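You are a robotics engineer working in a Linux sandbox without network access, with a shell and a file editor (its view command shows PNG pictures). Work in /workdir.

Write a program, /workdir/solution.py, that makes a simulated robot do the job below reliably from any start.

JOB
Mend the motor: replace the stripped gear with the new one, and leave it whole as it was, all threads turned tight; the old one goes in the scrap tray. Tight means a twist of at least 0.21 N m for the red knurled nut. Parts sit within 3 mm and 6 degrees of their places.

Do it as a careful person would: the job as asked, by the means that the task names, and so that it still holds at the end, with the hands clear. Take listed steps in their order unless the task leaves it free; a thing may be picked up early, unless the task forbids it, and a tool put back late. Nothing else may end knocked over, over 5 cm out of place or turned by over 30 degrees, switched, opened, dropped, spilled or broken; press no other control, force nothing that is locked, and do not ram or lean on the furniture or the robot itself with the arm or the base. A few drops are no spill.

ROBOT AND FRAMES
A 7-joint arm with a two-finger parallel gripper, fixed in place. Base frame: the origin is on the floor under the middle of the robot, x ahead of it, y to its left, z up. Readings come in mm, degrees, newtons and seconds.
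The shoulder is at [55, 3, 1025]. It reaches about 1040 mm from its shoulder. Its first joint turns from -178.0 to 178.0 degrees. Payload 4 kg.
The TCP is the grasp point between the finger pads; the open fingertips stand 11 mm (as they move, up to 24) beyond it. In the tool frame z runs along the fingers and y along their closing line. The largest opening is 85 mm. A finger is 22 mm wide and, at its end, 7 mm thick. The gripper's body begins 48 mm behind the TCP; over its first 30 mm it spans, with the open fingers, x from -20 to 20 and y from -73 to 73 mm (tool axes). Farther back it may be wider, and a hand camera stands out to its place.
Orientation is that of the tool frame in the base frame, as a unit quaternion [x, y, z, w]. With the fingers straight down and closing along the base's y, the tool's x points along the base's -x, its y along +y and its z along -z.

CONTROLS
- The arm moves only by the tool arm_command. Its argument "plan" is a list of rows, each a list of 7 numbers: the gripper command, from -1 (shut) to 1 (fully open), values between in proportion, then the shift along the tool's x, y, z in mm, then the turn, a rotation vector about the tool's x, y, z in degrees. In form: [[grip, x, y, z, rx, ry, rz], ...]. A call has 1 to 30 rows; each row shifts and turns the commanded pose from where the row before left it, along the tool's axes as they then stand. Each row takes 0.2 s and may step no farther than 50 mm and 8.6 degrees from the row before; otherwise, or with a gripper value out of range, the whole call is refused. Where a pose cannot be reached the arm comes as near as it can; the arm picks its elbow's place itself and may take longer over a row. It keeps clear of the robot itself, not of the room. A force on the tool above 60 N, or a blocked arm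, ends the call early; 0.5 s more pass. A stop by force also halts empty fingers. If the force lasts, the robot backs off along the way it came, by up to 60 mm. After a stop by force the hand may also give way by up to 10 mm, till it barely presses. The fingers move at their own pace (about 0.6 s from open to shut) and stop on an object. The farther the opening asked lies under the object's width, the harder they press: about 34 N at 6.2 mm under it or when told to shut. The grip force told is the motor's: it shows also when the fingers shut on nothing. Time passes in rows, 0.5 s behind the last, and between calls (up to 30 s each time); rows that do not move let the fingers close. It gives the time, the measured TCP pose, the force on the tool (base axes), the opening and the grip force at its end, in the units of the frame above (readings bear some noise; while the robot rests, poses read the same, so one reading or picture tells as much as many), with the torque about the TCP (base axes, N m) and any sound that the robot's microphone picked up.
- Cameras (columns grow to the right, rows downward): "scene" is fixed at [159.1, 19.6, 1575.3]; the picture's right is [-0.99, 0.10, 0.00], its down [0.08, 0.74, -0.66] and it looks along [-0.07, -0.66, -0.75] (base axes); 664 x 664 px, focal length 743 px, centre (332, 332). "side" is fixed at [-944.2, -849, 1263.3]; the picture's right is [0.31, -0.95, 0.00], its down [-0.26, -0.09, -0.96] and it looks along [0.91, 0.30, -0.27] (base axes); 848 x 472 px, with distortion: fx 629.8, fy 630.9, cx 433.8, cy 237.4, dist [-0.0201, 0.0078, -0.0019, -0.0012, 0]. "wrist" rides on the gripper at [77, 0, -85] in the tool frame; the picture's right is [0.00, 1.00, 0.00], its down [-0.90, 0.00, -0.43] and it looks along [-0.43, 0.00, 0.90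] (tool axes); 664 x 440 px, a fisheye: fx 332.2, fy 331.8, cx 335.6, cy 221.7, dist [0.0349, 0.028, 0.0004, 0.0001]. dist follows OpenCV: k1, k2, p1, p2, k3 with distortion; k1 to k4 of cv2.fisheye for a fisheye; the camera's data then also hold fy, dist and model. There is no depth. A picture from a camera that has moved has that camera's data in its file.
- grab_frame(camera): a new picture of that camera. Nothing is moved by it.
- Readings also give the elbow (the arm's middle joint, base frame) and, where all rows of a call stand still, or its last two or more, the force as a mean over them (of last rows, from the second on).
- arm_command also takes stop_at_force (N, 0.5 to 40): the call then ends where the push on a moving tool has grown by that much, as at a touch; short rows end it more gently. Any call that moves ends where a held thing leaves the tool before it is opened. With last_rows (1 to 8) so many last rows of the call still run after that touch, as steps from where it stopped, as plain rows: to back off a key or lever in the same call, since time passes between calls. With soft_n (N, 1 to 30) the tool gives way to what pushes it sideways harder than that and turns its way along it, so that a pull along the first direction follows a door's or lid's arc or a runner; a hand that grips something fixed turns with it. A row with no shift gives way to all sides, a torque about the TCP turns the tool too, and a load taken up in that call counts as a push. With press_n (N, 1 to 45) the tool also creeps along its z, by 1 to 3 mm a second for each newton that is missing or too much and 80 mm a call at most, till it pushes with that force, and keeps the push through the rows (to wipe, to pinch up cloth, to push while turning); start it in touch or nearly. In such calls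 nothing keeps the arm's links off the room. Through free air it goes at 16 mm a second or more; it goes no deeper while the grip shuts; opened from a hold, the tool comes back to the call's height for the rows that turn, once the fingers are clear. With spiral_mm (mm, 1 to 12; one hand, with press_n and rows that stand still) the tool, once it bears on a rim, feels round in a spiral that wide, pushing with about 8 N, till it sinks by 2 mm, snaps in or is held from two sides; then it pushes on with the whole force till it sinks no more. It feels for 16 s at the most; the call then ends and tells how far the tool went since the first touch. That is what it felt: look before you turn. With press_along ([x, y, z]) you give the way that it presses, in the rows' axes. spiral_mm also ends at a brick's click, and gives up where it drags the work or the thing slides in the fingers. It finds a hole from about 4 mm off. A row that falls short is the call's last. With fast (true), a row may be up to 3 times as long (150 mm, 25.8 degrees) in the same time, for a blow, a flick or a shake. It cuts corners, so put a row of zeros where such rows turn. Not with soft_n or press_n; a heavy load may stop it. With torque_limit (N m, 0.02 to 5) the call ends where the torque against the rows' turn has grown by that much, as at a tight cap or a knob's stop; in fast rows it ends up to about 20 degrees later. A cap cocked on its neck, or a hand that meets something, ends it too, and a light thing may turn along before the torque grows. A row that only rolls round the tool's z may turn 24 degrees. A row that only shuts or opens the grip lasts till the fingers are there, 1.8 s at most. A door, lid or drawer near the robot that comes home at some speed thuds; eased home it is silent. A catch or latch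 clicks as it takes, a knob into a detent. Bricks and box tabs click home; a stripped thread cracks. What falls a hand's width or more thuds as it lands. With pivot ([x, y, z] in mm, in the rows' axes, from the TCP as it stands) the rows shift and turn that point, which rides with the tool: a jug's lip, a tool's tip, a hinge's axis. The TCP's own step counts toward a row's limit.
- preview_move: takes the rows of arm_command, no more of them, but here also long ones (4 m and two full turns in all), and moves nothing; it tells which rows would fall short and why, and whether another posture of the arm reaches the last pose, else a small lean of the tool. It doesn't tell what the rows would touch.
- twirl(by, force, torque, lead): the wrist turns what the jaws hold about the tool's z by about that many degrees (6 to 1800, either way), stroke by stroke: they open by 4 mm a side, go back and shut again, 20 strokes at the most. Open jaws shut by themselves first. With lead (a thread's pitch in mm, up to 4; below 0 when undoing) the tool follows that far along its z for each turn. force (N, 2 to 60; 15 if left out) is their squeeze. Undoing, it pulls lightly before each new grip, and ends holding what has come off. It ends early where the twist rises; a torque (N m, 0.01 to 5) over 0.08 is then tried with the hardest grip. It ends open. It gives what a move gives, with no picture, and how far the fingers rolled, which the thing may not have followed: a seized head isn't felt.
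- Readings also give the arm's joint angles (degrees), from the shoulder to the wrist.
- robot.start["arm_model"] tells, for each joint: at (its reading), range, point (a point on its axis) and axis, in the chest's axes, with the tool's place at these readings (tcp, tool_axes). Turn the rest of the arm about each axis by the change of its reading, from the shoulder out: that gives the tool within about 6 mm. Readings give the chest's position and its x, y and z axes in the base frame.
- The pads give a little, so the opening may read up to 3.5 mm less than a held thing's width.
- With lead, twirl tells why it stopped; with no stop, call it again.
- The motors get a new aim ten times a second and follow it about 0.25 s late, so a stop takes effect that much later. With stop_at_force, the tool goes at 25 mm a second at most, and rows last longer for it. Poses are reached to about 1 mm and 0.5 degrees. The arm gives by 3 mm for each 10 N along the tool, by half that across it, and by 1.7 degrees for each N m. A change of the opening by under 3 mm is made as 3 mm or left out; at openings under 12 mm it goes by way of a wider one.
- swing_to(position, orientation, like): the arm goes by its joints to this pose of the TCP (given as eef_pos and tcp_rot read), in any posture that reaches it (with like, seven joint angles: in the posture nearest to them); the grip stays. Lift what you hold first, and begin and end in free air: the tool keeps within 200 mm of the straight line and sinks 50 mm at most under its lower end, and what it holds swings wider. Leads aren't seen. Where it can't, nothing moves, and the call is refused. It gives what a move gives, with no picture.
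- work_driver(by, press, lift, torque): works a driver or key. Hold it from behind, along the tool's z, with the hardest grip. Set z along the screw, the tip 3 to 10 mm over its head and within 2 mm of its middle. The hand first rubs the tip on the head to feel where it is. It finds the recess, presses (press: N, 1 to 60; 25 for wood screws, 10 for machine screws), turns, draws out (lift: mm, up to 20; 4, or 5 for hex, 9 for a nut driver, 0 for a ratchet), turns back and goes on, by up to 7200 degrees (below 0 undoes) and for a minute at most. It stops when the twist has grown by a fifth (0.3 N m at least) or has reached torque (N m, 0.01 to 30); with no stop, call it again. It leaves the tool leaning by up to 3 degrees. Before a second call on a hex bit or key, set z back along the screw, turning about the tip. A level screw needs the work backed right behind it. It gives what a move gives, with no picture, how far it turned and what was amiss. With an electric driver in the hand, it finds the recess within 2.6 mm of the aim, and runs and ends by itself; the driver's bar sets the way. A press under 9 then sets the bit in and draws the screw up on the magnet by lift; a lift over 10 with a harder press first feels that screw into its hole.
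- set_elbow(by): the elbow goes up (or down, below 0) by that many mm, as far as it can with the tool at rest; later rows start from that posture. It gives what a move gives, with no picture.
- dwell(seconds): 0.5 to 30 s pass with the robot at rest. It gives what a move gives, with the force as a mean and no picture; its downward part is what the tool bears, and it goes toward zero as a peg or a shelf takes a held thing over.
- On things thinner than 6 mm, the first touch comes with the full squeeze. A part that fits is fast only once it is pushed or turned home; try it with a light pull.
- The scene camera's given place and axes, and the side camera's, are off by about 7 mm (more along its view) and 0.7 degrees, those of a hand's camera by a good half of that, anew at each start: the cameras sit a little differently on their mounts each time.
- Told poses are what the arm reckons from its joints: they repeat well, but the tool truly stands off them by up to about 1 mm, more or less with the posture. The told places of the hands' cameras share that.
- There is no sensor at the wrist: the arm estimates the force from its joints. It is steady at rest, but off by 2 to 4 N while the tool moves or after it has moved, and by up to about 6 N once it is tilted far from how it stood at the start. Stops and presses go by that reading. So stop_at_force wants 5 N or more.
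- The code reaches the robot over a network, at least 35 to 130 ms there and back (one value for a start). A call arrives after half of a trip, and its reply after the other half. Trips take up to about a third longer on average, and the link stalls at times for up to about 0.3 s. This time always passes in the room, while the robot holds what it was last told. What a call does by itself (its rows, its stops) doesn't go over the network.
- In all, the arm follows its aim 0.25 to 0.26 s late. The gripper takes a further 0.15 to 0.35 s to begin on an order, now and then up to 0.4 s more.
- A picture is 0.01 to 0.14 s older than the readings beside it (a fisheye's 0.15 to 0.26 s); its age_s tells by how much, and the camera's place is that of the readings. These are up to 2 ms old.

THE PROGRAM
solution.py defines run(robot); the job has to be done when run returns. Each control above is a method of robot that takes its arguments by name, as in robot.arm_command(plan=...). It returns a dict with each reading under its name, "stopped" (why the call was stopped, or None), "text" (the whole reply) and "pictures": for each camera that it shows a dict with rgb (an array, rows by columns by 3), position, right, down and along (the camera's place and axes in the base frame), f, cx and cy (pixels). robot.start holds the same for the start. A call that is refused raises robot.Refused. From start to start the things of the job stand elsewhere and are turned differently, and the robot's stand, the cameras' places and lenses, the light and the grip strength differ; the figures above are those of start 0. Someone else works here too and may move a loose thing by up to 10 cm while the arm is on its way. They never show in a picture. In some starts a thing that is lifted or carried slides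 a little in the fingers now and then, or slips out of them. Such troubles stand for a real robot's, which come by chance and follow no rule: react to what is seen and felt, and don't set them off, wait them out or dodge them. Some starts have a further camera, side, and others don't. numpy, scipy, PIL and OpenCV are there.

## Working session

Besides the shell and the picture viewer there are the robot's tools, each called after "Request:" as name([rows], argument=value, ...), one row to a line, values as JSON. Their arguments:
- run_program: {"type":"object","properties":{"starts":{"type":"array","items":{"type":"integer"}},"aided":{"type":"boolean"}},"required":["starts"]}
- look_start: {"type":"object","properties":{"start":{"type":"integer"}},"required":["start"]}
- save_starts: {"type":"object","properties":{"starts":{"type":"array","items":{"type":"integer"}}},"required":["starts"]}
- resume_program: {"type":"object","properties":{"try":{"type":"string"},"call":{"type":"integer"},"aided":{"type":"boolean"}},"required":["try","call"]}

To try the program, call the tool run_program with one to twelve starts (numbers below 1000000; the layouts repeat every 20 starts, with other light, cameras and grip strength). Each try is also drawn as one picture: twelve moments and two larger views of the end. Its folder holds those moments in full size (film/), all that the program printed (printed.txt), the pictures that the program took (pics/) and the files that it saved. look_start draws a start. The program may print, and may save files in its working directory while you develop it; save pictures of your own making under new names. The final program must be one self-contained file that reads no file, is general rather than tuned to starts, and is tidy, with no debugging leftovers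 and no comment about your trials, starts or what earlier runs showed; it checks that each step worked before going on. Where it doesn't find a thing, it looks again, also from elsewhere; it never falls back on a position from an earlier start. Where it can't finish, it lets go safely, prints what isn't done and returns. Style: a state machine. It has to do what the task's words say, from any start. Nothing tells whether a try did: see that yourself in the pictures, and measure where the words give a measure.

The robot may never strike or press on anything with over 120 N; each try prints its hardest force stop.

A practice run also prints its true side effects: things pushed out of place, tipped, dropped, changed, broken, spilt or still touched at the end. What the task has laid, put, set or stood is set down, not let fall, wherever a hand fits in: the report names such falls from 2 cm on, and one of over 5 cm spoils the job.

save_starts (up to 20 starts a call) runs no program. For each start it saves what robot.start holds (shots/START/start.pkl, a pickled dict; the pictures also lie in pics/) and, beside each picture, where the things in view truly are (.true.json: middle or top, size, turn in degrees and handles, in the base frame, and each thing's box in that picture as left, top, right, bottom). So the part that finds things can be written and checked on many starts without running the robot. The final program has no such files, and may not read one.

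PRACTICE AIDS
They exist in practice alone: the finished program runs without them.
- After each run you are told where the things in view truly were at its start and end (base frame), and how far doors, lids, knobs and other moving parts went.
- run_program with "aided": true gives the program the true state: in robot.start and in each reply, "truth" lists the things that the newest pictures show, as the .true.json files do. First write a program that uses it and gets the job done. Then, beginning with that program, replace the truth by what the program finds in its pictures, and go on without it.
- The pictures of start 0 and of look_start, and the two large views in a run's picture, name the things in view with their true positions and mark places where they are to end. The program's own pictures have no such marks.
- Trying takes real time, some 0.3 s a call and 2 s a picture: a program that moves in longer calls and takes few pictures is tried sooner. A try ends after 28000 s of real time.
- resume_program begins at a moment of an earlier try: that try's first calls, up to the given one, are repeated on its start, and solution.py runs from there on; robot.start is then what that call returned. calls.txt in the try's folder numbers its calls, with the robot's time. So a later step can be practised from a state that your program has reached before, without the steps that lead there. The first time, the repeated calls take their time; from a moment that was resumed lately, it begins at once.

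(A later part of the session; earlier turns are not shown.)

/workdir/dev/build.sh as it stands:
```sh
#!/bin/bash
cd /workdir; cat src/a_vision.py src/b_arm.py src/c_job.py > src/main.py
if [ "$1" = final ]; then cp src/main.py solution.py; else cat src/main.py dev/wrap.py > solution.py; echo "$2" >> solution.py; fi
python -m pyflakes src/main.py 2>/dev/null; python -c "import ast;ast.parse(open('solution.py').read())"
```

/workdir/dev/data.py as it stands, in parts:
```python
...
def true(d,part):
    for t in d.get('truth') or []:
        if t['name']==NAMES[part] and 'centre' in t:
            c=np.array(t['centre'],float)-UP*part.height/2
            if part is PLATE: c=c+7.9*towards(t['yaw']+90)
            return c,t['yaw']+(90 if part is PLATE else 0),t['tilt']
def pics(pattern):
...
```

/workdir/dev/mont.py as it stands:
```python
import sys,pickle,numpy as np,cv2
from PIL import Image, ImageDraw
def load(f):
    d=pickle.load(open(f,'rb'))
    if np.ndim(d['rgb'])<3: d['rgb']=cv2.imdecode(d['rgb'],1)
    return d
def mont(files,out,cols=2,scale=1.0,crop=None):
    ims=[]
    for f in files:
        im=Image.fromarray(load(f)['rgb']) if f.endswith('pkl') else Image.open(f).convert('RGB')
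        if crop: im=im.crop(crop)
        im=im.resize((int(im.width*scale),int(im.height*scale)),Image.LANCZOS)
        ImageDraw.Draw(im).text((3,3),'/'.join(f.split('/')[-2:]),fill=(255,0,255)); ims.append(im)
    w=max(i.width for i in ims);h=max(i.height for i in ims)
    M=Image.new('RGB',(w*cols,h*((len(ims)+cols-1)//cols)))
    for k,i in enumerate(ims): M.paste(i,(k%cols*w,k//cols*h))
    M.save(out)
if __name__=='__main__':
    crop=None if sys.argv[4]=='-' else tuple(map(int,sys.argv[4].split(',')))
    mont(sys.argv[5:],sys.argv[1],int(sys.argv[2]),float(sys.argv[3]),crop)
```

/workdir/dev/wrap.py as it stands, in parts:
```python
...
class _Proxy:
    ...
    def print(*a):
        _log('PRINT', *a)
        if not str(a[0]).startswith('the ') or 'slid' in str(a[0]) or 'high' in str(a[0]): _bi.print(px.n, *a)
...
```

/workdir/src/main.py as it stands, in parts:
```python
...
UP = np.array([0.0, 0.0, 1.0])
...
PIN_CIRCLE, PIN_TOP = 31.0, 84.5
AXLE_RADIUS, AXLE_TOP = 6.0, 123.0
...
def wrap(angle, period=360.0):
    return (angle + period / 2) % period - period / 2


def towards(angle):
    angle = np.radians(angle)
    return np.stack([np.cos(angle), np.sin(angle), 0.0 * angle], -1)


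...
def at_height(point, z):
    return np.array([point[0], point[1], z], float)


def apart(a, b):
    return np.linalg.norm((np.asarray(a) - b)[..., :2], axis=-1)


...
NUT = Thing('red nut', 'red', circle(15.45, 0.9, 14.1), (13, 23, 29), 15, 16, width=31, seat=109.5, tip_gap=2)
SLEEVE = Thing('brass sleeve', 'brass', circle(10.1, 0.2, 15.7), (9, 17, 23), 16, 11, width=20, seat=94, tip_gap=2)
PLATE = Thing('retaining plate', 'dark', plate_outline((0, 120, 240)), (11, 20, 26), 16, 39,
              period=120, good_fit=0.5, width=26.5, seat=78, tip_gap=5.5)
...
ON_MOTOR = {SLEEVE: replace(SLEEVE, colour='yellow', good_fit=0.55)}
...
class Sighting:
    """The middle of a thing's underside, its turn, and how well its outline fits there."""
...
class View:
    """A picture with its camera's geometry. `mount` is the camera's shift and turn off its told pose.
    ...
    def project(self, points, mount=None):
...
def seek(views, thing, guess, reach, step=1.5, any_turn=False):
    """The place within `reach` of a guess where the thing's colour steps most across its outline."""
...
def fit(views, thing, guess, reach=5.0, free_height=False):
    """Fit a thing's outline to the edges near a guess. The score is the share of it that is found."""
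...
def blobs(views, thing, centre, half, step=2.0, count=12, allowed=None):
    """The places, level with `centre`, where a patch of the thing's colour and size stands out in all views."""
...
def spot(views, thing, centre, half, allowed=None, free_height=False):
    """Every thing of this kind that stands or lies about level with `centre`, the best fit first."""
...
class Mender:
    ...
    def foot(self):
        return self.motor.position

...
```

```bash
cd /workdir; sed -n '258,332p' runs/017_start53/log.txt | cut -c1-230; grep -n "touch_nut" runs/01[67]*/log.txt | awk '{print $1,$NF}' | paste - - 
```

```text
STATE install ('retaining plate', 'MOTOR') tries 1 cpu 12
   204 arm 7  324.7 [279.0, -285.4, 904.6] F [1.2, -0.7, -1.7] Tz -0.02 w 26.8 j 43 -18 50 -152  HELD [0.2, -0.4, 29.6] y-135 t0
   205 arm 5  326.3 [250.2, -503.4, 903.4] F [1.5, 0.5, -0.3] Tz 0.13 w 26.8 j 38 -26 67 -135  HELD [-0.5, 0.1, 29.4] y-135 t0
   207 PIC wrist
 > see_in_hand (Grip([0.8, -0.0, 30.2] y0.0 d-0.6 True)) -> Grip([0.6, -0.3, 30.2] y0.1 d-0.6 True) 
   208 arm 1  328.5 [250.1, -503.8, 904.7] F [0.8, -1.5, -1.4] Tz 0.09 w 26.8 j 38 -26 67 -136  HELD [-0.3, 0.5, 29.7] y-135 t0
   209 arm 2 G 329.6 [250.1, -503.8, 899.8] F [1.9, -0.5, 0.3] Tz 0.11 w 26.8 j 37 -26 66 -135  HELD [-0.2, 0.5, 29.8] y-135 t0
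   210 arm 1  330.4 [251.2, -503.3, 898.3] F [1.3, -0.3, 0.3] Tz 0.11 w 26.8 j 37 -26 66 -135  HELD [-0.5, 0.1, 29.3] y-135 t0
   211 arm 1  331.2 [250.1, -504.0, 899.3] F [1.4, -1.1, 0.0] Tz 0.08 w 26.8 j 37 -26 66 -135  HELD [-0.0, 0.7, 30.3] y-135 t0
   212 arm 1  332.0 [250.1, -504.0, 899.0] F [1.4, -1.1, 0.1] Tz 0.09 w 26.8 j 37 -26 66 -135  HELD [-0.0, 0.7, 30.0] y-135 t0
   213 arm 1  332.9 [250.0, -503.8, 898.5] F [1.4, -1.1, 0.0] Tz 0.09 w 26.8 j 37 -26 66 -135  HELD [0.5, -0.1, 29.5] y-135 t0
   214 arm 18 G 337.1 [249.3, -503.7, 849.2] F [0.7, 0.7, 5.8] Tz 0.09 w 26.8 j 36 -29 60 -133  HELD [-0.1, 0.3, 29.2] y-135 t0
   215 arm 1  338.6 [249.3, -503.5, 849.2] F [1.5, -0.7, 0.6] Tz 0.08 w 36.9 j 36 -29 60 -133  
   216 arm 2  339.6 [249.8, -503.5, 867.2] F [1.1, -0.3, -1.0] Tz -0.05 w 36.9 j 37 -28 62 -134  
STATE locate ('retaining plate', 'MOTOR') tries 1 cpu 13
   217 arm 2  341.1 [249.8, -503.3, 914.6] F [0.9, -1.1, -0.8] Tz 0.01 w 69.9 j 38 -26 68 -136  
   218 arm 1  342.0 [228.3, -481.7, 914.3] F [1.9, -0.6, 1.5] Tz 0.04 w 69.9 j 39 -25 65 -133  
   220 PIC wrist
 > on_peg (retaining plate) -> None TRUE ([249.6, -503.6, 820.0], -135.0, 0)
   221 arm 4  345.0 [185.4, -439.5, 1036.9] F [0.2, -1.6, 0.5] Tz -0.08 w 69.9 j 44 -17 79 -135  
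   223 PIC wrist
   224 arm 23  351.9 [235.3, -488.9, 980.8] F [1.2, -0.2, 0.3] Tz -0.08 w 69.9 j 2 -1 73 26  
   225 arm 2  352.9 [236.2, -489.1, 980.8] F [0.0, -1.8, -1.0] Tz 0.05 w 69.9 j -1 -8 53 34  
   227 PIC wrist
   228 arm 6  356.5 [144.1, -553.2, 1010.7] F [1.4, -0.2, 0.2] Tz -0.04 w 69.9 j 13 -6 66 -4  
   230 PIC wrist
   231 arm 2  359.2 [143.4, -553.1, 1011.1] F [0.5, -0.4, 0.5] Tz -0.04 w 69.9 j 12 -7 82 -4  
   232 arm 12  362.2 [298.3, -396.8, 1011.0] F [1.3, -1.6, 0.3] Tz 0.04 w 69.9 j -9 4 73 55  
   233 arm 2  363.2 [299.2, -396.4, 1010.9] F [0.8, -1.2, -0.7] Tz -0.01 w 69.9 j -12 -5 66 65  
   235 PIC wrist
   236 arm 2  365.9 [297.9, -397.6, 1010.2] F [2.1, -1.6, 0.4] Tz 0.09 w 69.9 j -9 4 73 56  
   237 arm 29  372.4 [248.8, -290.7, 1037.0] F [0.9, -0.7, -0.4] Tz 0.07 w 69.9 j 26 -3 72 -164  
   239 PIC wrist
   240 arm 6  376.0 [249.4, -503.3, 939.2] F [0.3, -0.5, -0.2] Tz 0.2 w 69.9 j 24 -15 70 -144  
   242 PIC wrist
   243 arm 9  379.8 [249.1, -503.5, 939.8] F [1.0, -0.4, -0.2] Tz -0.04 w 69.9 j 7 -4 68 -82  
   245 PIC wrist
 > astray (retaining plate, [249.5, -503.5, 819.5]) -> S([249.5, -503.8, 817.1] y15.1 s0.59 ASKEW) TRUE ([249.6, -503.6, 820.0], -135.0, 0)
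 > place_of (retaining plate, S([249.5, -503.8, 817.1] y135.1 s0.59 ASKEW)) -> Place.MOTOR TRUE ([249.6, -503.6, 820.0], -135.0, 0)
PRINT the retaining plate is on the motor
STATE locate ('brass sleeve', 'MOTOR') tries 0 cpu 22
 > plan (brass sleeve, S([289.0, -374.5, 741.5] y0.0 s0.81)) -> Way([289.0, -374.5, 767.8] h135 l0 c21) TRUE ([289.0, -374.0, 742.0], -135.0, 0)
   246 arm 9  390.4 [288.3, -373.7, 914.6] F [0.5, -0.8, -0.6] Tz 0.1 w 69.9 j 24 -12 56 -155  
   248 PIC wrist
 > confirm (brass sleeve, S([289.0, -374.5, 741.5] y0.0 s0.81)) -> None TRUE ([289.0, -374.0, 742.0], -135.0, 0)
   249 arm 4  393.4 [185.3, -439.1, 1036.9] F [1.8, -0.8, -0.5] Tz 0.07 w 69.9 j 29 -11 78 -141  
   251 PIC wrist
   252 arm 23  400.1 [235.2, -488.5, 981.1] F [0.2, 0.0, -0.1] Tz 0.04 w 69.9 j -12 7 73 21  
   253 arm 2  401.1 [235.7, -488.4, 981.8] F [1.2, -1.3, -0.2] Tz 0.0 w 69.9 j -15 0 52 28  
   255 PIC wrist
 > plan (brass sleeve, S([288.2, -374.7, 741.5] y0.0 s1.00)) -> Way([288.2, -374.7, 767.8] h135 l0 c21) TRUE ([289.0, -374.0, 742.0], -135.0, 0)
   256 arm 2  403.8 [235.1, -488.4, 981.4] F [0.6, 0.4, -0.7] Tz 0.04 w 69.9 j -13 7 73 20  
   257 arm 23  409.0 [287.8, -374.3, 914.2] F [1.3, -1.4, 0.1] Tz 0.07 w 69.9 j 29 -15 56 -152  
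   259 PIC wrist
 > confirm (brass sleeve, S([288.2, -374.7, 741.5] y0.0 s1.00)) -> None TRUE ([289.0, -374.0, 742.0], -135.0, 0)
   260 arm 17  414.5 [143.6, -552.8, 1011.1] F [1.9, -0.7, -0.6] Tz 0.09 w 69.9 j -1 1 82 -9  
   261 arm 2  415.5 [143.9, -552.4, 1011.0] F [0.3, -0.1, -1.5] Tz 0.08 w 69.9 j 0 2 66 -10  
   263 PIC wrist
   264 arm 2  418.1 [143.8, -552.5, 1011.7] F [0.7, -0.5, 0.4] Tz 0.01 w 69.9 j 0 0 82 -9  
   265 arm 12  421.1 [299.3, -396.0, 1011.7] F [1.0, -1.4, 1.2] Tz 0.06 w 69.9 j -24 11 74 50  
   266 arm 2  422.2 [298.9, -396.1, 1011.2] F [1.4, -0.8, -0.2] Tz 0.09 w 69.9 j -27 2 66 59  
   268 PIC wrist
 > plan (brass sleeve, S([288.5, -374.5, 741.5] y0.0 s1.00)) -> Way([288.5, -374.5, 767.8] h135 l0 c21) TRUE ([289.0, -374.0, 742.0], -135.0, 0)
   269 arm 2  424.8 [298.1, -397.2, 1012.1] F [1.8, -0.7, -0.5] Tz 0.01 w 69.9 j -24 10 74 50  
   270 arm 29  431.2 [288.1, -373.3, 915.1] F [0.0, -0.8, 0.4] Tz -0.06 w 69.9 j 27 -14 56 -153  
   272 PIC wrist
 > confirm (brass sleeve, S([288.5, -374.5, 741.5] y0.0 s1.00)) -> S([288.9, -375.0, 741.5] y0.0 s0.83) TRUE ([289.0, -374.0, 742.0], -135.0, 0)
 > place_of (brass sleeve, S([288.9, -375.0, 741.5] y0.0 s0.83)) -> Place.MAT TRUE ([289.0, -374.0, 742.0], -135.0, 0)
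STATE approach ('brass sleeve', 'MOTOR') tries 1 cpu 24
 > plan (brass sleeve, S([288.9, -375.0, 741.5] y0.0 s0.83)) -> Way([288.9, -375.0, 767.8] h135 l0 c21) TRUE ([289.0, -374.0, 742.0], -135.0, 0)
   273 arm 1  434.1 [288.5, -373.9, 915.3] F [0.6, 0.1, 0.0] Tz -0.05 w 34.1 j 27 -14 56 -153  
   274 arm 3  435.3 [288.5, -374.3, 823.5] F [1.2, -1.4, 1.3] Tz 0.06 w 34.1 j 22 -18 42 -149  
   276 PIC wrist
   277 arm 1  437.5 [287.2, -373.1, 793.5] F [0.3, -0.8, 0.2] Tz 0.02 w 34.1 j 21 -21 37 -147  
STATE grasp ('brass sleeve', 'MOTOR') tries 1 cpu 24
runs/016_start40/log.txt:22: 866.9	runs/016_start40/log.txt:435: 867.0
runs/016_start41/log.txt:23: 866.1	runs/016_start41/log.txt:563: 866.1
runs/016_start42/log.txt:22: 865.8	runs/016_start42/log.txt:404: 865.9
runs/016_start43/log.txt:22: 866.1	runs/016_start43/log.txt:447: 866.0
runs/016_start44/log.txt:22: 866.3	runs/016_start44/log.txt:461: 866.4
runs/016_start45/log.txt:22: 866.0	runs/016_start45/log.txt:507: 866.1
runs/016_start46/log.txt:22: 865.7	runs/016_start46/log.txt:447: 865.6
runs/016_start47/log.txt:22: 866.0	runs/016_start47/log.txt:444: 865.8
runs/016_start48/log.txt:23: 865.9	runs/016_start48/log.txt:420: 866.1
runs/016_start49/log.txt:23: 866.0	runs/016_start49/log.txt:435: 865.9
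runs/016_start50/log.txt:22: 865.9	runs/016_start50/log.txt:418: 865.8
runs/016_start51/log.txt:22: 866.2	runs/016_start51/log.txt:444: 866.1
runs/017_start41/log.txt:23: 865.9	runs/017_start41/log.txt:460: 866.0
runs/017_start43/log.txt:22: 866.1	runs/017_start43/log.txt:406: 866.0
runs/017_start52/log.txt:23: 866.0	runs/017_start52/log.txt:406: 866.0
runs/017_start53/log.txt:22: 866.0	runs/017_start53/log.txt:437: 865.9
runs/017_start54/log.txt:22: 865.7	runs/017_start54/log.txt:405: 865.6
runs/017_start55/log.txt:22: 865.8	runs/017_start55/log.txt:464: 865.9
runs/017_start56/log.txt:22: 865.9	runs/017_start56/log.txt:406: 865.7
runs/017_start57/log.txt:23: 866.1	runs/017_start57/log.txt:422: 865.9
runs/017_start58/log.txt:22: 866.0	runs/017_start58/log.txt:426: 866.0
runs/017_start59/log.txt:22: 865.7	runs/017_start59/log.txt:399: 865.9
```

```bash
cd /workdir; ls dev; cat > /tmp/m.py <<'E'
import pickle, numpy as np, cv2
ims=[]
for n in (220,248,259,272):
    p=pickle.load(open(f'runs/017_start53/p{n:03d}.pkl','rb'))
    if isinstance(p,dict): print(p.keys())
    else: print(type(p), len(p))
    pic = p if isinstance(p,dict) and 'rgb' in p else (p['pic'] if isinstance(p,dict) and 'pic' in p else p[0])
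    ims.append(np.asarray(pic['rgb']))
im=np.vstack([np.hstack(ims[:2]),np.hstack(ims[2:])])
cv2.imwrite('/tmp/s53.png',im[...,::-1])
E
python /tmp/m.py; cat dev/wrap.py | head -80
```

```text
base.py
build.sh
data.py
dims.py
e1.py
e2.py
e3.py
e4.py
e5.py
e6.py
ed.py
geo.py
held.py
lg.sh
mont.py
t_cal.py
t_const.py
t_det.py
t_scene.py
t_show.py
t_vis.py
wrap.py
dict_keys(['position', 'right', 'down', 'along', 'f', 'cx', 'cy', 'fy', 'dist', 'model', 'age_s', 'rgb', 'eef', 'quat', 'truth', 'width', 'mount', 'foot', 'front'])
dict_keys(['position', 'right', 'down', 'along', 'f', 'cx', 'cy', 'fy', 'dist', 'model', 'age_s', 'rgb', 'eef', 'quat', 'truth', 'width', 'mount', 'foot', 'front'])
dict_keys(['position', 'right', 'down', 'along', 'f', 'cx', 'cy', 'fy', 'dist', 'model', 'age_s', 'rgb', 'eef', 'quat', 'truth', 'width', 'mount', 'foot', 'front'])
dict_keys(['position', 'right', 'down', 'along', 'f', 'cx', 'cy', 'fy', 'dist', 'model', 'age_s', 'rgb', 'eef', 'quat', 'truth', 'width', 'mount', 'foot', 'front'])


# ================= development wrapper (not part of the final program)
import pickle as _pk, traceback as _tb, builtins as _bi, time as _time
_LOG = open('log.txt', 'w', buffering=1)
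def _log(*a): _bi.print(*a, file=_LOG)
def _r(x, n=1): return np.round(np.array(x, float), n).tolist()
_NAMES = {NUT: 'red knurled nut', SLEEVE: 'brass axle sleeve', PLATE: 'black retaining plate', NEW_GEAR: 'new gear', OLD_GEAR: 'stripped gear', TRAY: 'scrap tray'}
DROP = 0; MAXDROPS = 5; DROPPED = ('red nut', 'brass sleeve', 'retaining plate', 'new gear', 'stripped gear')
_rng = np.random.default_rng()
class _Proxy:
    drops = 0
    def __init__(s, r): s.r = r; s.start = r.start; s.Refused = r.Refused; s.n = 0; s.m = None; s.last = r.start; s.truth = None
    def true(s, part):
        for t in s.truth or []:
            if t['name'] == _NAMES.get(part):
                if 'centre' not in t: return np.array(t['top'], float) - 4 * UP, t['yaw'], 0
                c = np.array(t['centre'], float) - UP * part.height / 2
                if part is PLATE: c = c + 7.9 * towards(t['yaw'] + 90)
                return c, t['yaw'], t['tilt']
    def __getattr__(s, name):
        def call(**kw):
            drop = None
            if DROP and name == 'arm_command' and s.m.arm.holding and len(kw) == 1 and s.drops < MAXDROPS and s.m.arm.holding.name in DROPPED:
                for i, row in enumerate(kw['plan']):
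                    if _rng.random() < DROP * np.linalg.norm(row[1:4]): drop = i; break
            if drop is not None:
                s.drops += 1; part = s.m.arm.holding; g = (part.width + 12) / 42.5 - 1
                s.r.arm_command(plan=([[g if i >= drop - 1 else r[0], *r[1:]] for i, r in enumerate(kw['plan'][:drop + 3])] + [[g, 0, 0, 0, 0, 0, 0]] * 3)[:30]); s.n += 1
                kw = dict(plan=[[-1, 0, 0, 0, 0, 0, 0]])
            o = getattr(s.r, name)(**kw); s.n += 1
            if drop is not None:
                o['stopped'] = 'the held thing left the tool (injected)'
                s.truth = o.get('truth') or s.truth; t = s.true(part)
                _log('DROP', part.name, 'row', drop, 'tcp', _r(np.array(o['eef_pos']) - s.m.foot, 0), 'landed', t and (_r(t[0] - s.m.foot, 0), 'r %.0f' % apart(t[0], s.m.foot), 'tilt', t[2]))
            if o.get('truth') is not None: s.truth = o['truth']
            if name == 'grab_frame':
                d = dict(o['pictures'][kw['camera']]); d.update(eef=np.array(s.last['eef_pos']), quat=s.last['tcp_rot'], truth=o.get('truth'), width=s.last['width'], mount=s.m.mount.copy(), foot=None if s.m.motor is None else s.m.foot.copy(), front=s.m.front)
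                d['rgb'] = cv2.imencode('.png', d['rgb'])[1]
                _pk.dump(d, open('p%03d.pkl' % s.n, 'wb')); _log('  ', s.n, 'PIC', kw['camera']); return o
            s.last = o
            if name == 'dwell': return o
            extra = ''
            if s.m.arm.holding and s.true(s.m.arm.holding):
                c, y, t = s.true(s.m.arm.holding); extra = 'HELD %s y%.0f t%s' % (_r((c - o['eef_pos']) @ Rotation.from_quat(o['tcp_rot']).as_matrix()), y, t)
            snd = [l for l in o['text'].split('\n') if l.startswith(('sound', 'heard', 'micro', 'fingers rolled'))]
            _log('  ', s.n, name[:3], len(kw.get('plan', [])), 'G' if len(kw) > 1 else '', o['time_s'], o['eef_pos'], 'F', o['ft_force'], 'Tz', o['wrist_torque'][2], 'w', o['width'], 'j', round(o['joint angles'][2]), round(o['joint angles'][4]), round(o['joint angles'][5]), round(o['joint angles'][6]), (o['stopped'] or '')[:60], extra, *snd)
            return o
        return call
def _fmt(v):
    if isinstance(v, Sighting): return 'S(%s y%.1f s%.2f%s)' % (_r(v.position), v.yaw, v.score, ' LYING' * v.lying + ' ASKEW' * v.askew)
    if isinstance(v, Grip): return 'Grip(%s y%.1f d%.1f %s)' % (_r(v.offset), v.yaw, v.depth, v.clear)
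    if isinstance(v, Way): return 'Way(%s h%.0f l%.0f c%.0f%s)' % (_r(v.tcp), v.heading, v.lean, v.clearance, ' RIGHT' * v.righting)
    if isinstance(v, Thing): return v.name
    if isinstance(v, View): return 'view'
    if isinstance(v, (list, tuple)): return '(' + ', '.join(map(_fmt, v)) + ')'
    if isinstance(v, (np.ndarray, float)): return str(_r(v))
    return str(v)
RESUME = None
_KEYS = 'mount motor front nut_touch tries blocked turn_to_go nut_tight gear_set_down redone'.split()
def _dump(m, n):
    d = {k: getattr(m, k) for k in _KEYS}; d['motor'] = vars(m.motor)
    d.update(left=len(m.steps), last={k.name: vars(v) for k, v in m.last.items()}, bare=np.packbits(m.bench.bare), once=np.packbits(m.bench.once_mat), arm={k: getattr(m.arm, k) for k in ('aim', 'aim_axes', 'opening')}, n=n)
    _pk.dump(d, open('s%03d.pkl' % n, 'wb'))
def _restore(m, px, path):
    d = _pk.load(open(path, 'rb')); things = {t.name: t for t in _NAMES}
    for k in _KEYS: setattr(m, k, d[k])
    m.motor = Sighting(**d['motor']); m.bench = Bench(m.motor); m.steps = list(STEPS)[-d['left']:]; m.tries = 0
    shape = m.bench.bare.shape
    m.bench.bare, m.bench.once_mat = (np.unpackbits(d[k])[:shape[0] * shape[1]].reshape(shape).astype(bool) for k in ('bare', 'once'))
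    m.last = {things[k]: Sighting(**v) for k, v in d['last'].items()}
    vars(m.arm).update(d['arm']); px.n = d['n']; m.find_motor = lambda: State.LOCATE
def run(robot):
    global print
    px = _Proxy(robot); m = Mender(px); px.m = m
    if RESUME: _restore(m, px, RESUME)
    def print(*a):
        _log('PRINT', *a)
        if not str(a[0]).startswith('the ') or 'slid' in str(a[0]) or 'high' in str(a[0]): _bi.print(px.n, *a)
    def trace(name, state):Traceback (most recent call last):
  File "/tmp/m.py", line 9, in <module>
    im=np.vstack([np.hstack(ims[:2]),np.hstack(ims[2:])])
    return _nx.concatenate(arrs, 0, dtype=dtype, casting=casting)
           ~~~~~~~~~~~~~~~^^^^^^^^^^^^^^^^^^^^^^^^^^^^^^^^^^^^^^^
ValueError: all the input array dimensions except for the concatenation axis must match exactly, but along dimension 1, the array at index 0 has size 839946 and the array at index 1 has size 820851
```

```bash
cd /workdir; cat > /tmp/m.py <<'E'
import pickle, numpy as np, cv2
ims=[]
for n in (220,248,259,272):
    p=pickle.load(open(f'runs/017_start53/p{n:03d}.pkl','rb'))
    ims.append(cv2.imdecode(p['rgb'],1))
im=np.vstack([np.hstack(ims[:2]),np.hstack(ims[2:])])
cv2.imwrite('/tmp/s53.png',im[...,::-1])
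E
python /tmp/m.py; cat dev/data.py; cat dev/t_det.py | head -60
```

```text
import sys,glob,pickle,os,numpy as np,cv2
sys.path.insert(0,'/workdir/src'); sys.path.insert(0,'/workdir/dev')
from mont import load
import main as M
from main import *
NAMES = {NUT: 'red knurled nut', SLEEVE: 'brass axle sleeve', PLATE: 'black retaining plate', NEW_GEAR: 'new gear', OLD_GEAR: 'stripped gear', TRAY: 'scrap tray'}
def true(d,part):
    for t in d.get('truth') or []:
        if t['name']==NAMES[part] and 'centre' in t:
            c=np.array(t['centre'],float)-UP*part.height/2
            if part is PLATE: c=c+7.9*towards(t['yaw']+90)
            return c,t['yaw']+(90 if part is PLATE else 0),t['tilt']
def pics(pattern):
    for f in sorted(glob.glob(pattern)):
        d=load(f)
        if d.get('model')!='fisheye': continue
        run=f.split('/')[-2]
        if 'mount' not in d:
            d['mount']=np.load('/tmp/cal2_%s.npy'%run)[:6]
        elif d.get('front') is None: continue
        yield f,d
from data import *
things=[t for t in NAMES if any(a in t.name for a in sys.argv[1].split(','))]
for thing in things:
    res=[]
    for pat in sys.argv[2:]:
      seenkeys=set()
      for f,d in pics(pat):
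        t=true(d,thing)
        if t is None or t[0][2]>748+10*(t[2]>80) or 3<t[2]<80: continue
        v=View(d,d['mount']); px=v.project(t[0]+8*UP)
        if not(60<px[0]<600 and 40<px[1]<235): continue
        key=(f.split('/')[-2],)+tuple(np.round(v.eye/10))
        if key in seenkeys: continue
        seenkeys.add(key)
        c=at_height(t[0]+[7,-9,0],741.5 if t[0][2]<744 else 745.5)
        s=spot([v],thing,c,140)
        near=[x for x in s if apart(x.position,t[0])<6]
        false=[x for x in s if apart(x.position,t[0])>=6]
        ly=t[2]>80; a=max([x.score for x in near if x.lying==ly],default=0); b2=max([x.score for x in near if x.lying!=ly],default=0)
        if ly or b2>a-0.1: print('   ',f[5:],'lying' if ly else 'upright','right %.2f wrong %.2f'%(a,b2),[(np.round(x.position-t[0],1)[:2].tolist(),round(wrap(x.yaw-t[1],180))) for x in near if x.lying==ly][:1],'dist %.0f'%np.linalg.norm(v.eye-t[0]))
        off=apart(t[0],v.eye)/(v.eye[2]-742)
        direct=fit([v],thing,Sighting(at_height(t[0],c[2]),t[1]),3)
        b=[x.score for x in blobs([v],thing,c,30) if apart(x.position,t[0])<10]
        res.append((f,near[0].score if near else 0,apart(near[0].position,t[0]) if near else -1,off,direct.score,max(b,default=0),[(np.round(x.position[:2]).tolist(),round(x.score,2),x.lying) for x in false]))
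    sc=np.array([r[1] for r in res]); print(thing.name,len(res),'found',(sc>0).sum(),'score pct',np.percentile(sc,[5,25,50]).round(2),'err',np.percentile([r[2] for r in res if r[2]>=0] or [0],[50,95,100]).round(1),'blob',np.percentile([r[5] for r in res],[0,5,25,50]).round(2),'with false',sum(bool(r[6]) for r in res))
    for r in [r for r in res if r[1]==0][:12]: print('  miss',r[0][5:],'off %.2f direct %.2f blob %.2f'%r[3:6])
    for r in [r for r in res if r[6]][:8]: print('  false',r[0][5:],r[6])
```

View /tmp/s53.png

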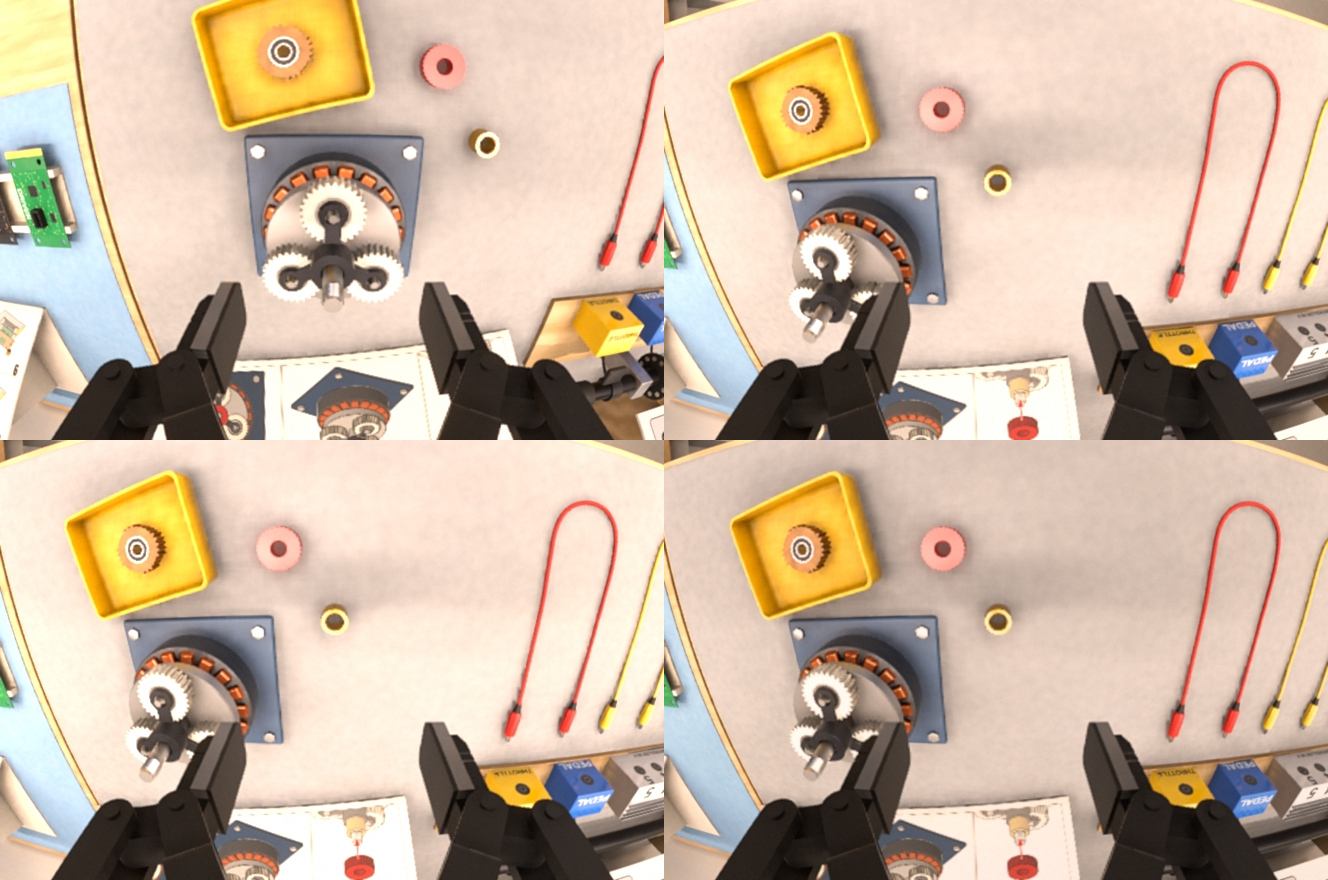

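```bash
cd /workdir; echo "on_peg results"; grep -h "> on_peg" runs/01[4-7]*/log.txt | sed -E 's/.*on_peg \(([a-z ]+)\) -> (None|S\(.* s([0-9.]+)\)).*/\1|\2|\3/' | awk -F'|' '{print $1, ($2=="None"?"None":$3)}' | python -c "
import sys,collections
d=collections.defaultdict(list)
for l in sys.stdin:
    *n,v=l.split(); d[' '.join(n)].append(v)
for k,v in d.items(): print(k,len(v),sorted(v)[:14], 'None',v.count('None'))
"; echo; grep -H -E "> (on_peg|confirm).*-> None" runs/01[67]*/log.txt | cut -c1-200; echo; grep -h "> confirm" runs/01[4-7]*/log.txt | sed -E 's/.*confirm \(([a-z ]+),.*\) -> (None|S\([^)]* s([0-9.]+)[ A-Z]*\)).*/\1|\2|\3/' | awk -F'|' '{print $1, ($2=="None"?"None":$3)}' | python -c "
import sys,collections
d=collections.defaultdict(list)
for l in sys.stdin:
    *n,v=l.split(); d[' '.join(n)].append(v)
for k,v in d.items(): print(k,len(v),sorted(v)[:14], 'None',v.count('None'))
"
```

```text
on_peg results
red nut 61 ['0.86', '0.86', '0.86', '0.86', '0.86', '0.86', '0.89', '0.89', '0.89', '0.89', '0.89', '0.89', '0.92', '0.94'] None 1
brass sleeve 59 ['0.67', '0.69', '0.72', '0.75', '0.75', '0.75', '0.75', '0.75', '0.75', '0.75', '0.75', '0.75', '0.75', '0.75'] None 1
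retaining plate 60 ['0.50', '0.50', '0.50', '0.50', '0.50', '0.50', '0.51', '0.52', '0.52', '0.52', '0.52', '0.52', '0.52', '0.52'] None 12
stripped gear 29 ['1.00', '1.00', '1.00', '1.00', '1.00', '1.00', '1.00', '1.00', '1.00', '1.00', '1.00', '1.00', '1.00', '1.00'] None 0
new gear 29 ['0.95', '0.97', '0.98', '0.98', '0.98', '0.98', '0.98', '1.00', '1.00', '1.00', '1.00', '1.00', '1.00', '1.00'] None 1

runs/016_start42/log.txt: > on_peg (retaining plate) -> None TRUE ([250.6, -573.6, 820.0], -135.0, 0)
runs/016_start45/log.txt: > on_peg (retaining plate) -> None TRUE ([249.6, -573.6, 820.0], -135.0, 0)
runs/016_start46/log.txt: > on_peg (retaining plate) -> None TRUE ([214.6, -609.6, 820.0], -135.0, 0)
runs/016_start47/log.txt: > on_peg (retaining plate) -> None TRUE ([285.6, -609.6, 820.0], -135.0, 0)
runs/016_start50/log.txt: > on_peg (retaining plate) -> None TRUE ([214.6, -609.6, 820.0], -135.0, 0)
runs/016_start51/log.txt: > on_peg (retaining plate) -> None TRUE ([285.6, -609.6, 820.0], -135.0, 0)
runs/017_start41/log.txt: > on_peg (retaining plate) -> None TRUE ([249.6, -644.6, 820.0], -135.0, 0)
runs/017_start53/log.txt: > on_peg (retaining plate) -> None TRUE ([249.6, -503.6, 820.0], -135.0, 0)
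runs/017_start53/log.txt: > confirm (brass sleeve, S([289.0, -374.5, 741.5] y0.0 s0.81)) -> None TRUE ([289.0, -374.0, 742.0], -135.0, 0)
runs/017_start53/log.txt: > confirm (brass sleeve, S([288.2, -374.7, 741.5] y0.0 s1.00)) -> None TRUE ([289.0, -374.0, 742.0], -135.0, 0)
runs/017_start54/log.txt: > on_peg (retaining plate) -> None TRUE ([426.7, -538.5, 820.0], -134.0, 0)
runs/017_start56/log.txt: > on_peg (retaining plate) -> None TRUE ([214.6, -538.6, 820.0], -135.0, 0)

red nut 74 ['0.83', '0.86', '0.86', '0.89', '0.89', '0.89', '0.89', '0.89', '0.92', '0.92', '0.92', '0.92', '0.92', '0.94'] None 12
brass sleeve 65 ['0.72', '0.75', '0.75', '0.78', '0.78', '0.81', '0.81', '0.81', '0.81', '0.83', '0.83', '0.83', '0.83', '0.83'] None 3
retaining plate 57 ['0.92', '0.93', '0.93', '0.93', '0.94', '0.94', '0.94', '0.94', '0.94', '0.94', '0.94', '0.94', '0.94', '0.95'] None 0
scrap tray 35 ['0.90', '0.92', '0.94', '0.96', '0.96', '0.96', '0.98', '0.98', '0.98', '0.98', '0.98', '0.98', '0.98', '0.98'] None 0
stripped gear 87 ['0.75', '0.75', '0.92', '0.93', '0.94', '0.97', '0.97', '0.97', '1.00', '1.00', '1.00', '1.00', '1.00', '1.00'] None 29
new gear 47 ['0.90', '1.00', '1.00', '1.00', '1.00', '1.00', '1.00', '1.00', '1.00', '1.00', '1.00', '1.00', '1.00', '1.00'] None 0
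```

```bash
cd /workdir; dev/build.sh final; cat > /tmp/d.py <<'E'
import sys; sys.path.insert(0,'/workdir/dev')
from data import *
d=load('/workdir/runs/017_start53/p220.pkl'); view=View(d,d['mount']); foot=d['foot']; front=d['front']
seat=Sighting(foot+PLATE.seat*UP,front)
tries=[seek([view],PLATE,replace(seat,position=seat.position+z*UP),1.5,any_turn=True) for z in np.arange(0,AXLE_TOP-PLATE.seat+2,3.0)]
print([round(t.score,3) for t in tries])
b=max(tries,key=lambda s:s.score); print(b); print(fit([view],PLATE,b,1.5)); print(fit([view],PLATE,seat,1.5), true(d,PLATE))
for n in (248,259,272):
    d=load(f'/workdir/runs/017_start53/p{n}.pkl'); view=View(d,d['mount']); t=true(d,SLEEVE)
    c=at_height(t[0],foot[2])
    print(n,[ (np.round(b.position-c,1),round(b.score,3)) for b in blobs([view],SLEEVE,c+12*UP,20)], fit([view],SLEEVE,Sighting(c),3), fit([view],ON_MOTOR[SLEEVE],Sighting(c),3).score)
    print([ (np.round(s.position-c,1),s.score) for s in spot([view],SLEEVE,c,140)])
    px=view.project(c+8*UP).astype(int); sl=np.s_[px[1]-25:px[1]+25,px[0]-25:px[0]+25]
    ims=[np.clip(view.rgb[sl]*180,0,255)]+[np.dstack([np.clip(getattr(view,k)[sl]*600,0,255)]*3) for k in ('yellow','glare','brass')]
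    cv2.imwrite(f'/tmp/sl{n}.png',cv2.resize(np.hstack(ims).astype(np.uint8)[...,::-1],None,fx=5,fy=5,interpolation=cv2.INTER_NEAREST))
cv2.imwrite('/tmp/sl.png',np.vstack([cv2.imread(f'/tmp/sl{n}.png') for n in (248,259,272)]))
E
python /tmp/d.py
```

```text
[0.274, 0.286, 0.179, 0.08, 0.05, 0.042, 0.045, 0.043, 0.048, 0.048, 0.043, 0.035, 0.035, 0.029, 0.042, 0.053]
Sighting(position=array([ 247.9500619 , -501.98827267,  822.50784711]), yaw=np.float64(135.2055238765555), score=0.28623005747795105, lying=False, askew=False)
Sighting(position=array([ 247.43852314, -501.62067857,  822.50784711]), yaw=np.float64(135.3794168460867), score=0.48412698412698413, lying=False, askew=False)
Sighting(position=array([ 248.68911293, -502.80537777,  819.50784711]), yaw=np.float64(135.27579276201712), score=0.5317460317460317, lying=False, askew=False) (array([ 249.58614357, -503.58614357,  820.        ]), -45.0, 0)
248 [(array([-2.,  2., 12.]), 0.224)] Sighting(position=array([ 289.53939256, -375.18084545,  741.50784711]), yaw=np.float64(2.807701932926249e-14), score=0.6666666666666666, lying=False, askew=False) 0.7222222222222222
[]
259 [(array([-2.,  0., 12.]), 0.214)] Sighting(position=array([ 289.61906638, -372.40983461,  741.50784711]), yaw=np.float64(-1.2161790782432803e-14), score=0.5277777777777778, lying=False, askew=False) 0.5277777777777778
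[]
272 [(array([-2.,  0., 12.]), 0.237)] Sighting(position=array([ 288.88535945, -374.98143165,  741.50784711]), yaw=np.float64(1.1013579611962184e-14), score=0.8611111111111112, lying=False, askew=False) 0.8611111111111112
[(array([-0.1, -1. ,  0. ]), 0.8611111111111112)]
```

View /tmp/sl.png

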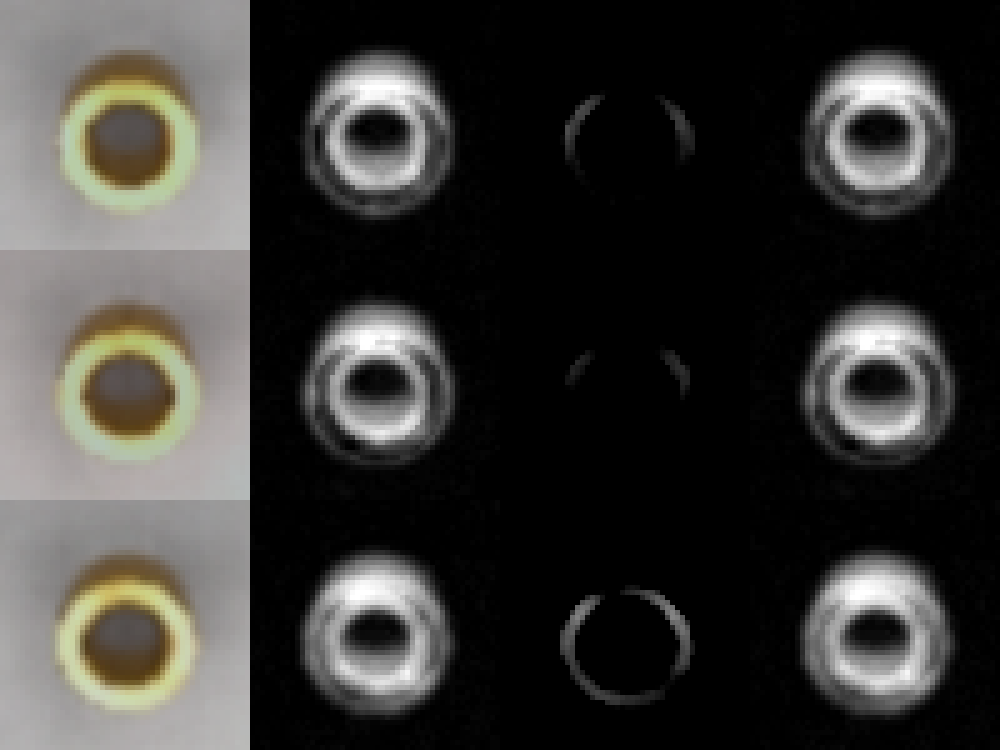

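```bash
cd /workdir; python dev/t_det.py sleeve 'runs/01[4-7]*/p*.pkl' 2>&1 | tail -30 | cut -c1-200
```

```text
    015_start16/p277.pkl upright right 0.00 wrong 0.00 [] dist 272
    015_start17/p121.pkl lying right 0.97 wrong 0.00 [([1.4, -0.2], 90)] dist 264
    015_start17/p125.pkl lying right 1.00 wrong 0.75 [([1.6, -1.9], 90)] dist 245
    015_start17/p156.pkl lying right 0.97 wrong 0.00 [([4.1, 2.8], 90)] dist 327
    015_start17/p159.pkl lying right 1.00 wrong 0.00 [([5.1, 2.9], 89)] dist 340
    015_start17/p215.pkl lying right 0.97 wrong 0.00 [([1.0, -0.2], -90)] dist 262
    015_start17/p218.pkl lying right 0.97 wrong 0.00 [([1.1, -0.7], -90)] dist 260
    015_start17/p222.pkl lying right 0.97 wrong 0.00 [([1.8, -0.3], -90)] dist 168
    015_start17/p281.pkl lying right 0.90 wrong 0.72 [([3.4, -3.5], -89)] dist 170
    015_start17/p304.pkl lying right 0.00 wrong 1.00 [] dist 182
    016_start41/p254.pkl upright right 1.00 wrong 0.93 [([1.2, 0.9], -45)] dist 395
    016_start41/p270.pkl upright right 0.97 wrong 0.88 [([0.7, 0.4], -45)] dist 259
    016_start42/p134.pkl upright right 1.00 wrong 0.95 [([-0.2, 0.9], -45)] dist 318
    016_start45/p186.pkl upright right 1.00 wrong 0.97 [([1.1, -0.3], -45)] dist 371
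    016_start46/p196.pkl upright right 0.97 wrong 0.90 [([0.7, 1.3], -45)] dist 324
    016_start46/p241.pkl upright right 0.97 wrong 0.88 [([0.9, 0.6], -45)] dist 450
    016_start48/p140.pkl upright right 1.00 wrong 0.95 [([-0.0, -0.4], -90)] dist 315
    016_start51/p140.pkl upright right 1.00 wrong 0.97 [([0.3, 0.4], -45)] dist 324
    016_start51/p146.pkl upright right 1.00 wrong 1.00 [([1.1, 0.0], -45)] dist 345
    017_start43/p121.pkl upright right 0.00 wrong 0.00 [] dist 270
    017_start52/p140.pkl upright right 1.00 wrong 0.95 [([0.4, -0.4], -45)] dist 331
    017_start53/p177.pkl upright right 1.00 wrong 0.93 [([-1.1, 0.3], -45)] dist 253
    017_start54/p134.pkl upright right 1.00 wrong 0.93 [([-1.7, 1.2], -45)] dist 312
    017_start57/p140.pkl upright right 1.00 wrong 1.00 [([0.0, 0.8], -45)] dist 328
    017_start59/p168.pkl upright right 0.97 wrong 0.88 [([1.1, -0.0], -45)] dist 314
brass sleeve 271 found 269 score pct [0.81 0.92 0.97] err [1.  2.5 5.8] blob [0.   0.17 0.21 0.25] with false 2
  miss 015_start16/p277.pkl off 0.33 direct 0.78 blob 0.32
  miss 017_start43/p121.pkl off 0.30 direct 0.67 blob 0.15
  false 015_start16/p141.pkl [([206.0, -589.0], 0.75, True)]
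  false 017_start57/p140.pkl [([229.0, -604.0], 0.75, True)]
```

```bash
cd /workdir; cat > dev/t_peg.py <<'E'
from data import *
import re
def arms_outline():
    o=PLATE.outline
    keep=np.hypot(o[:,0],o[:,1])<23.2
    near=np.min([np.linalg.norm(o[:,:2]-PIN_CIRCLE*towards(a)[:2],axis=1) for a in (0,120,240)],0)
    return o[keep&(near>9)]
shapes={'now':PLATE,'arms':replace(PLATE,outline=arms_outline())}
print({k:len(v.outline) for k,v in shapes.items()})
res={k:{True:[],False:[]} for k in shapes}
for f,d in pics('runs/01[4-7]*/p*.pkl'):
    foot,front=d['foot'],d['front']
    if np.linalg.norm(d['eef']-(foot+30*towards(front)+173*UP))>4: continue
    view=View(d,d['mount'])
    t=true(d,PLATE); on=t is not None and apart(t[0],foot)<3
    s=true(d,SLEEVE); n=true(d,NUT)
    if on and any(x is not None and apart(x[0],foot)<3 for x in (s,n)): continue
    seat=Sighting(foot+PLATE.seat*UP,front)
    for k,shape in shapes.items():
        tries=[seek([view],shape,replace(seat,position=seat.position+z*UP),1.5,any_turn=True) for z in np.arange(0,AXLE_TOP-PLATE.seat+2,3.0)]
        seen=fit([view],shape,max(tries,key=lambda s:s.score),1.5)
        ray, miss = (seen.position - view.eye), (seat.position - seen.position)[:2]
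        on_line = seen.position + ray * (miss @ ray[:2]) / (ray[:2] @ ray[:2])
        res[k][on].append((seen.score,apart(on_line,seat.position),on_line[2]-(t[0][2] if on else seat.position[2]),wrap(seen.yaw-(t[1] if on else front),120),f))
for k in shapes:
    for on in (True,False):
        a=np.array([r[:4] for r in res[k][on]]); print(k,on,len(a)); print(np.percentile(a,[0,5,50,95,100],axis=0).round(2).T)
        if not on: print(sorted([(round(r[0],2),round(r[1],1),r[4]) for r in res[k][on]])[-4:])
        else: print(sorted([(round(r[0],2),round(r[1],1),r[4]) for r in res[k][on]])[:4])
E
python dev/t_peg.py
```

```text
{'now': 126, 'arms': 39}
now True 61
[[ 4.400e-01  4.700e-01  5.300e-01  6.100e-01  6.300e-01]
 [ 1.000e-02  2.000e-02  1.500e-01  3.900e-01  4.500e-01]
 [-3.720e+00 -3.350e+00 -2.590e+00 -1.650e+00 -6.500e-01]
 [-5.998e+01 -5.994e+01 -5.973e+01  5.994e+01  5.998e+01]]
[(0.44, np.float64(0.1), 'runs/016_start42/p211.pkl'), (0.44, np.float64(0.3), 'runs/016_start46/p222.pkl'), (0.45, np.float64(0.2), 'runs/017_start56/p222.pkl'), (0.47, np.float64(0.0), 'runs/016_start45/p265.pkl')]
now False 58
[[ 0.33  0.35  0.4   0.44  0.47]
 [ 0.01  0.02  0.11  0.37  0.51]
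 [-4.48 -4.41 -3.59 -2.86 -2.59]
 [-1.05 -0.63 -0.15  0.4   0.52]]
[(0.44, np.float64(0.1), 'runs/017_start58/p145.pkl'), (0.44, np.float64(0.2), 'runs/015_start12/p269.pkl'), (0.46, np.float64(0.0), 'runs/017_start43/p143.pkl'), (0.47, np.float64(0.1), 'runs/016_start43/p206.pkl')]
arms True 61
[[ 3.800e-01  4.400e-01  6.200e-01  7.200e-01  7.400e-01]
 [ 1.000e-02  2.000e-02  2.300e-01  4.600e-01  5.600e-01]
 [-2.990e+00 -2.370e+00 -1.690e+00 -5.500e-01  1.900e-01]
 [-6.000e+01 -5.992e+01 -5.936e+01  5.990e+01  5.999e+01]]
[(0.38, np.float64(0.1), 'runs/017_start55/p133.pkl'), (0.41, np.float64(0.0), 'runs/015_start17/p142.pkl'), (0.41, np.float64(0.3), 'runs/015_start16/p126.pkl'), (0.44, np.float64(0.2), 'runs/017_start55/p121.pkl')]
arms False 58
[[ 1.800e-01  2.500e-01  3.300e-01  4.100e-01  4.600e-01]
 [ 3.000e-02  9.000e-02  2.280e+00  3.460e+00  5.200e+00]
 [-2.830e+00 -1.650e+00  4.000e-02  4.266e+01  4.670e+01]
 [-5.944e+01 -5.805e+01  5.293e+01  5.896e+01  5.965e+01]]
[(0.41, np.float64(2.6), 'runs/015_start12/p269.pkl'), (0.41, np.float64(2.7), 'runs/017_start41/p147.pkl'), (0.44, np.float64(1.8), 'runs/017_start54/p184.pkl'), (0.46, np.float64(1.7), 'runs/016_start43/p206.pkl')]
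```

```bash
cd /workdir; cat > dev/t_brass.py <<'E'
from data import *
class V2(View):
    @cached_property
    def brass(self): return np.maximum(np.minimum(2*self.yellow,0.3),self.glare)
class V3(View):
    @cached_property
    def brass(self): return np.maximum(np.minimum(self.yellow,0.15),np.minimum(self.glare,0.15))*2
class V4(View):
    @cached_property
    def brass(self): return np.maximum(0.3*np.tanh(self.yellow/0.15),self.glare)
kinds={'now':View,'x2':V2,'both':V3,'tanh':V4}
res={k:[] for k in kinds}
for f,d in pics('runs/01[4-7]*/p*.pkl'):
    t=true(d,SLEEVE)
    if t is None or t[0][2]>748+10*(t[2]>80) or 3<t[2]<80: continue
    v=View(d,d['mount']); px=v.project(t[0]+8*UP)
    if not(60<px[0]<600 and 40<px[1]<235): continue
    if apart(t[0],d['eef'])>15 and t[2]<80 and hash(f)%4: continue
    c=at_height(t[0]+[7,-9,0],741.5 if t[0][2]<744 else 745.5); ly=t[2]>80
    for k,K in kinds.items():
        s=spot([K(d,d['mount'])],SLEEVE,c,140)
        near=[x for x in s if apart(x.position,t[0])<6]
        right=[x for x in near if x.lying==ly]
        res[k].append((right[0].score if right else 0, max([x.score for x in near if x.lying!=ly],default=0), apart(right[0].position,t[0]) if right else np.nan, max([x.score for x in s if apart(x.position,t[0])>=6],default=0), ly, np.linalg.norm(v.eye-t[0]), f))
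for k,r in res.items():
    a=np.array([x[:6] for x in r],float)
    for name,m in (('upright far',(a[:,4]==0)&(a[:,5]>200)),('upright close',(a[:,4]==0)&(a[:,5]<=200)),('lying',a[:,4]==1)):
        b=a[m]; print(k,name,len(b),'miss',(b[:,0]==0).sum(),'score',np.percentile(b[:,0],[2,5,25,50]).round(2),'wrong wins',(b[:,1]>b[:,0]).sum(),'err',np.nanpercentile(b[:,2],[50,95,100]).round(1),'false',(b[:,3]>0).sum(), b[:,3].max().round(2))
E
python dev/t_brass.py
```

```text
now upright far 120 miss 5 score [0.   0.72 0.86 0.92] wrong wins 0 err [0.9 2.  3.9] false 0 0.0
now upright close 31 miss 0 score [0.94 0.94 0.97 1.  ] wrong wins 0 err [0.8 1.7 2.2] false 0 0.0
now lying 64 miss 29 score [0.   0.   0.   0.81] wrong wins 38 err [1.8 5.2 5.8] false 0 0.0
x2 upright far 120 miss 1 score [0.75 0.83 0.94 0.99] wrong wins 2 err [1.  2.3 3. ] false 0 0.0
x2 upright close 31 miss 0 score [0.91 0.92 0.94 0.97] wrong wins 0 err [0.7 1.7 2.4] false 0 0.0
x2 lying 64 miss 47 score [0. 0. 0. 0.] wrong wins 37 err [1.5 5.5 5.8] false 0 0.0
both upright far 120 miss 1 score [0.81 0.83 0.97 1.  ] wrong wins 1 err [1.  2.  2.8] false 0 0.0
both upright close 31 miss 0 score [0.91 0.92 0.94 0.97] wrong wins 0 err [0.7 1.7 2.4] false 0 0.0
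both lying 64 miss 43 score [0. 0. 0. 0.] wrong wins 36 err [1.6 5.5 5.8] false 0 0.0
tanh upright far 120 miss 1 score [0.74 0.81 0.94 0.97] wrong wins 1 err [0.9 2.1 2.8] false 0 0.0
tanh upright close 31 miss 0 score [0.91 0.93 0.97 1.  ] wrong wins 0 err [0.7 1.7 2.3] false 0 0.0
tanh lying 64 miss 46 score [0. 0. 0. 0.] wrong wins 38 err [1.7 5.6 5.9] false 0 0.0
```

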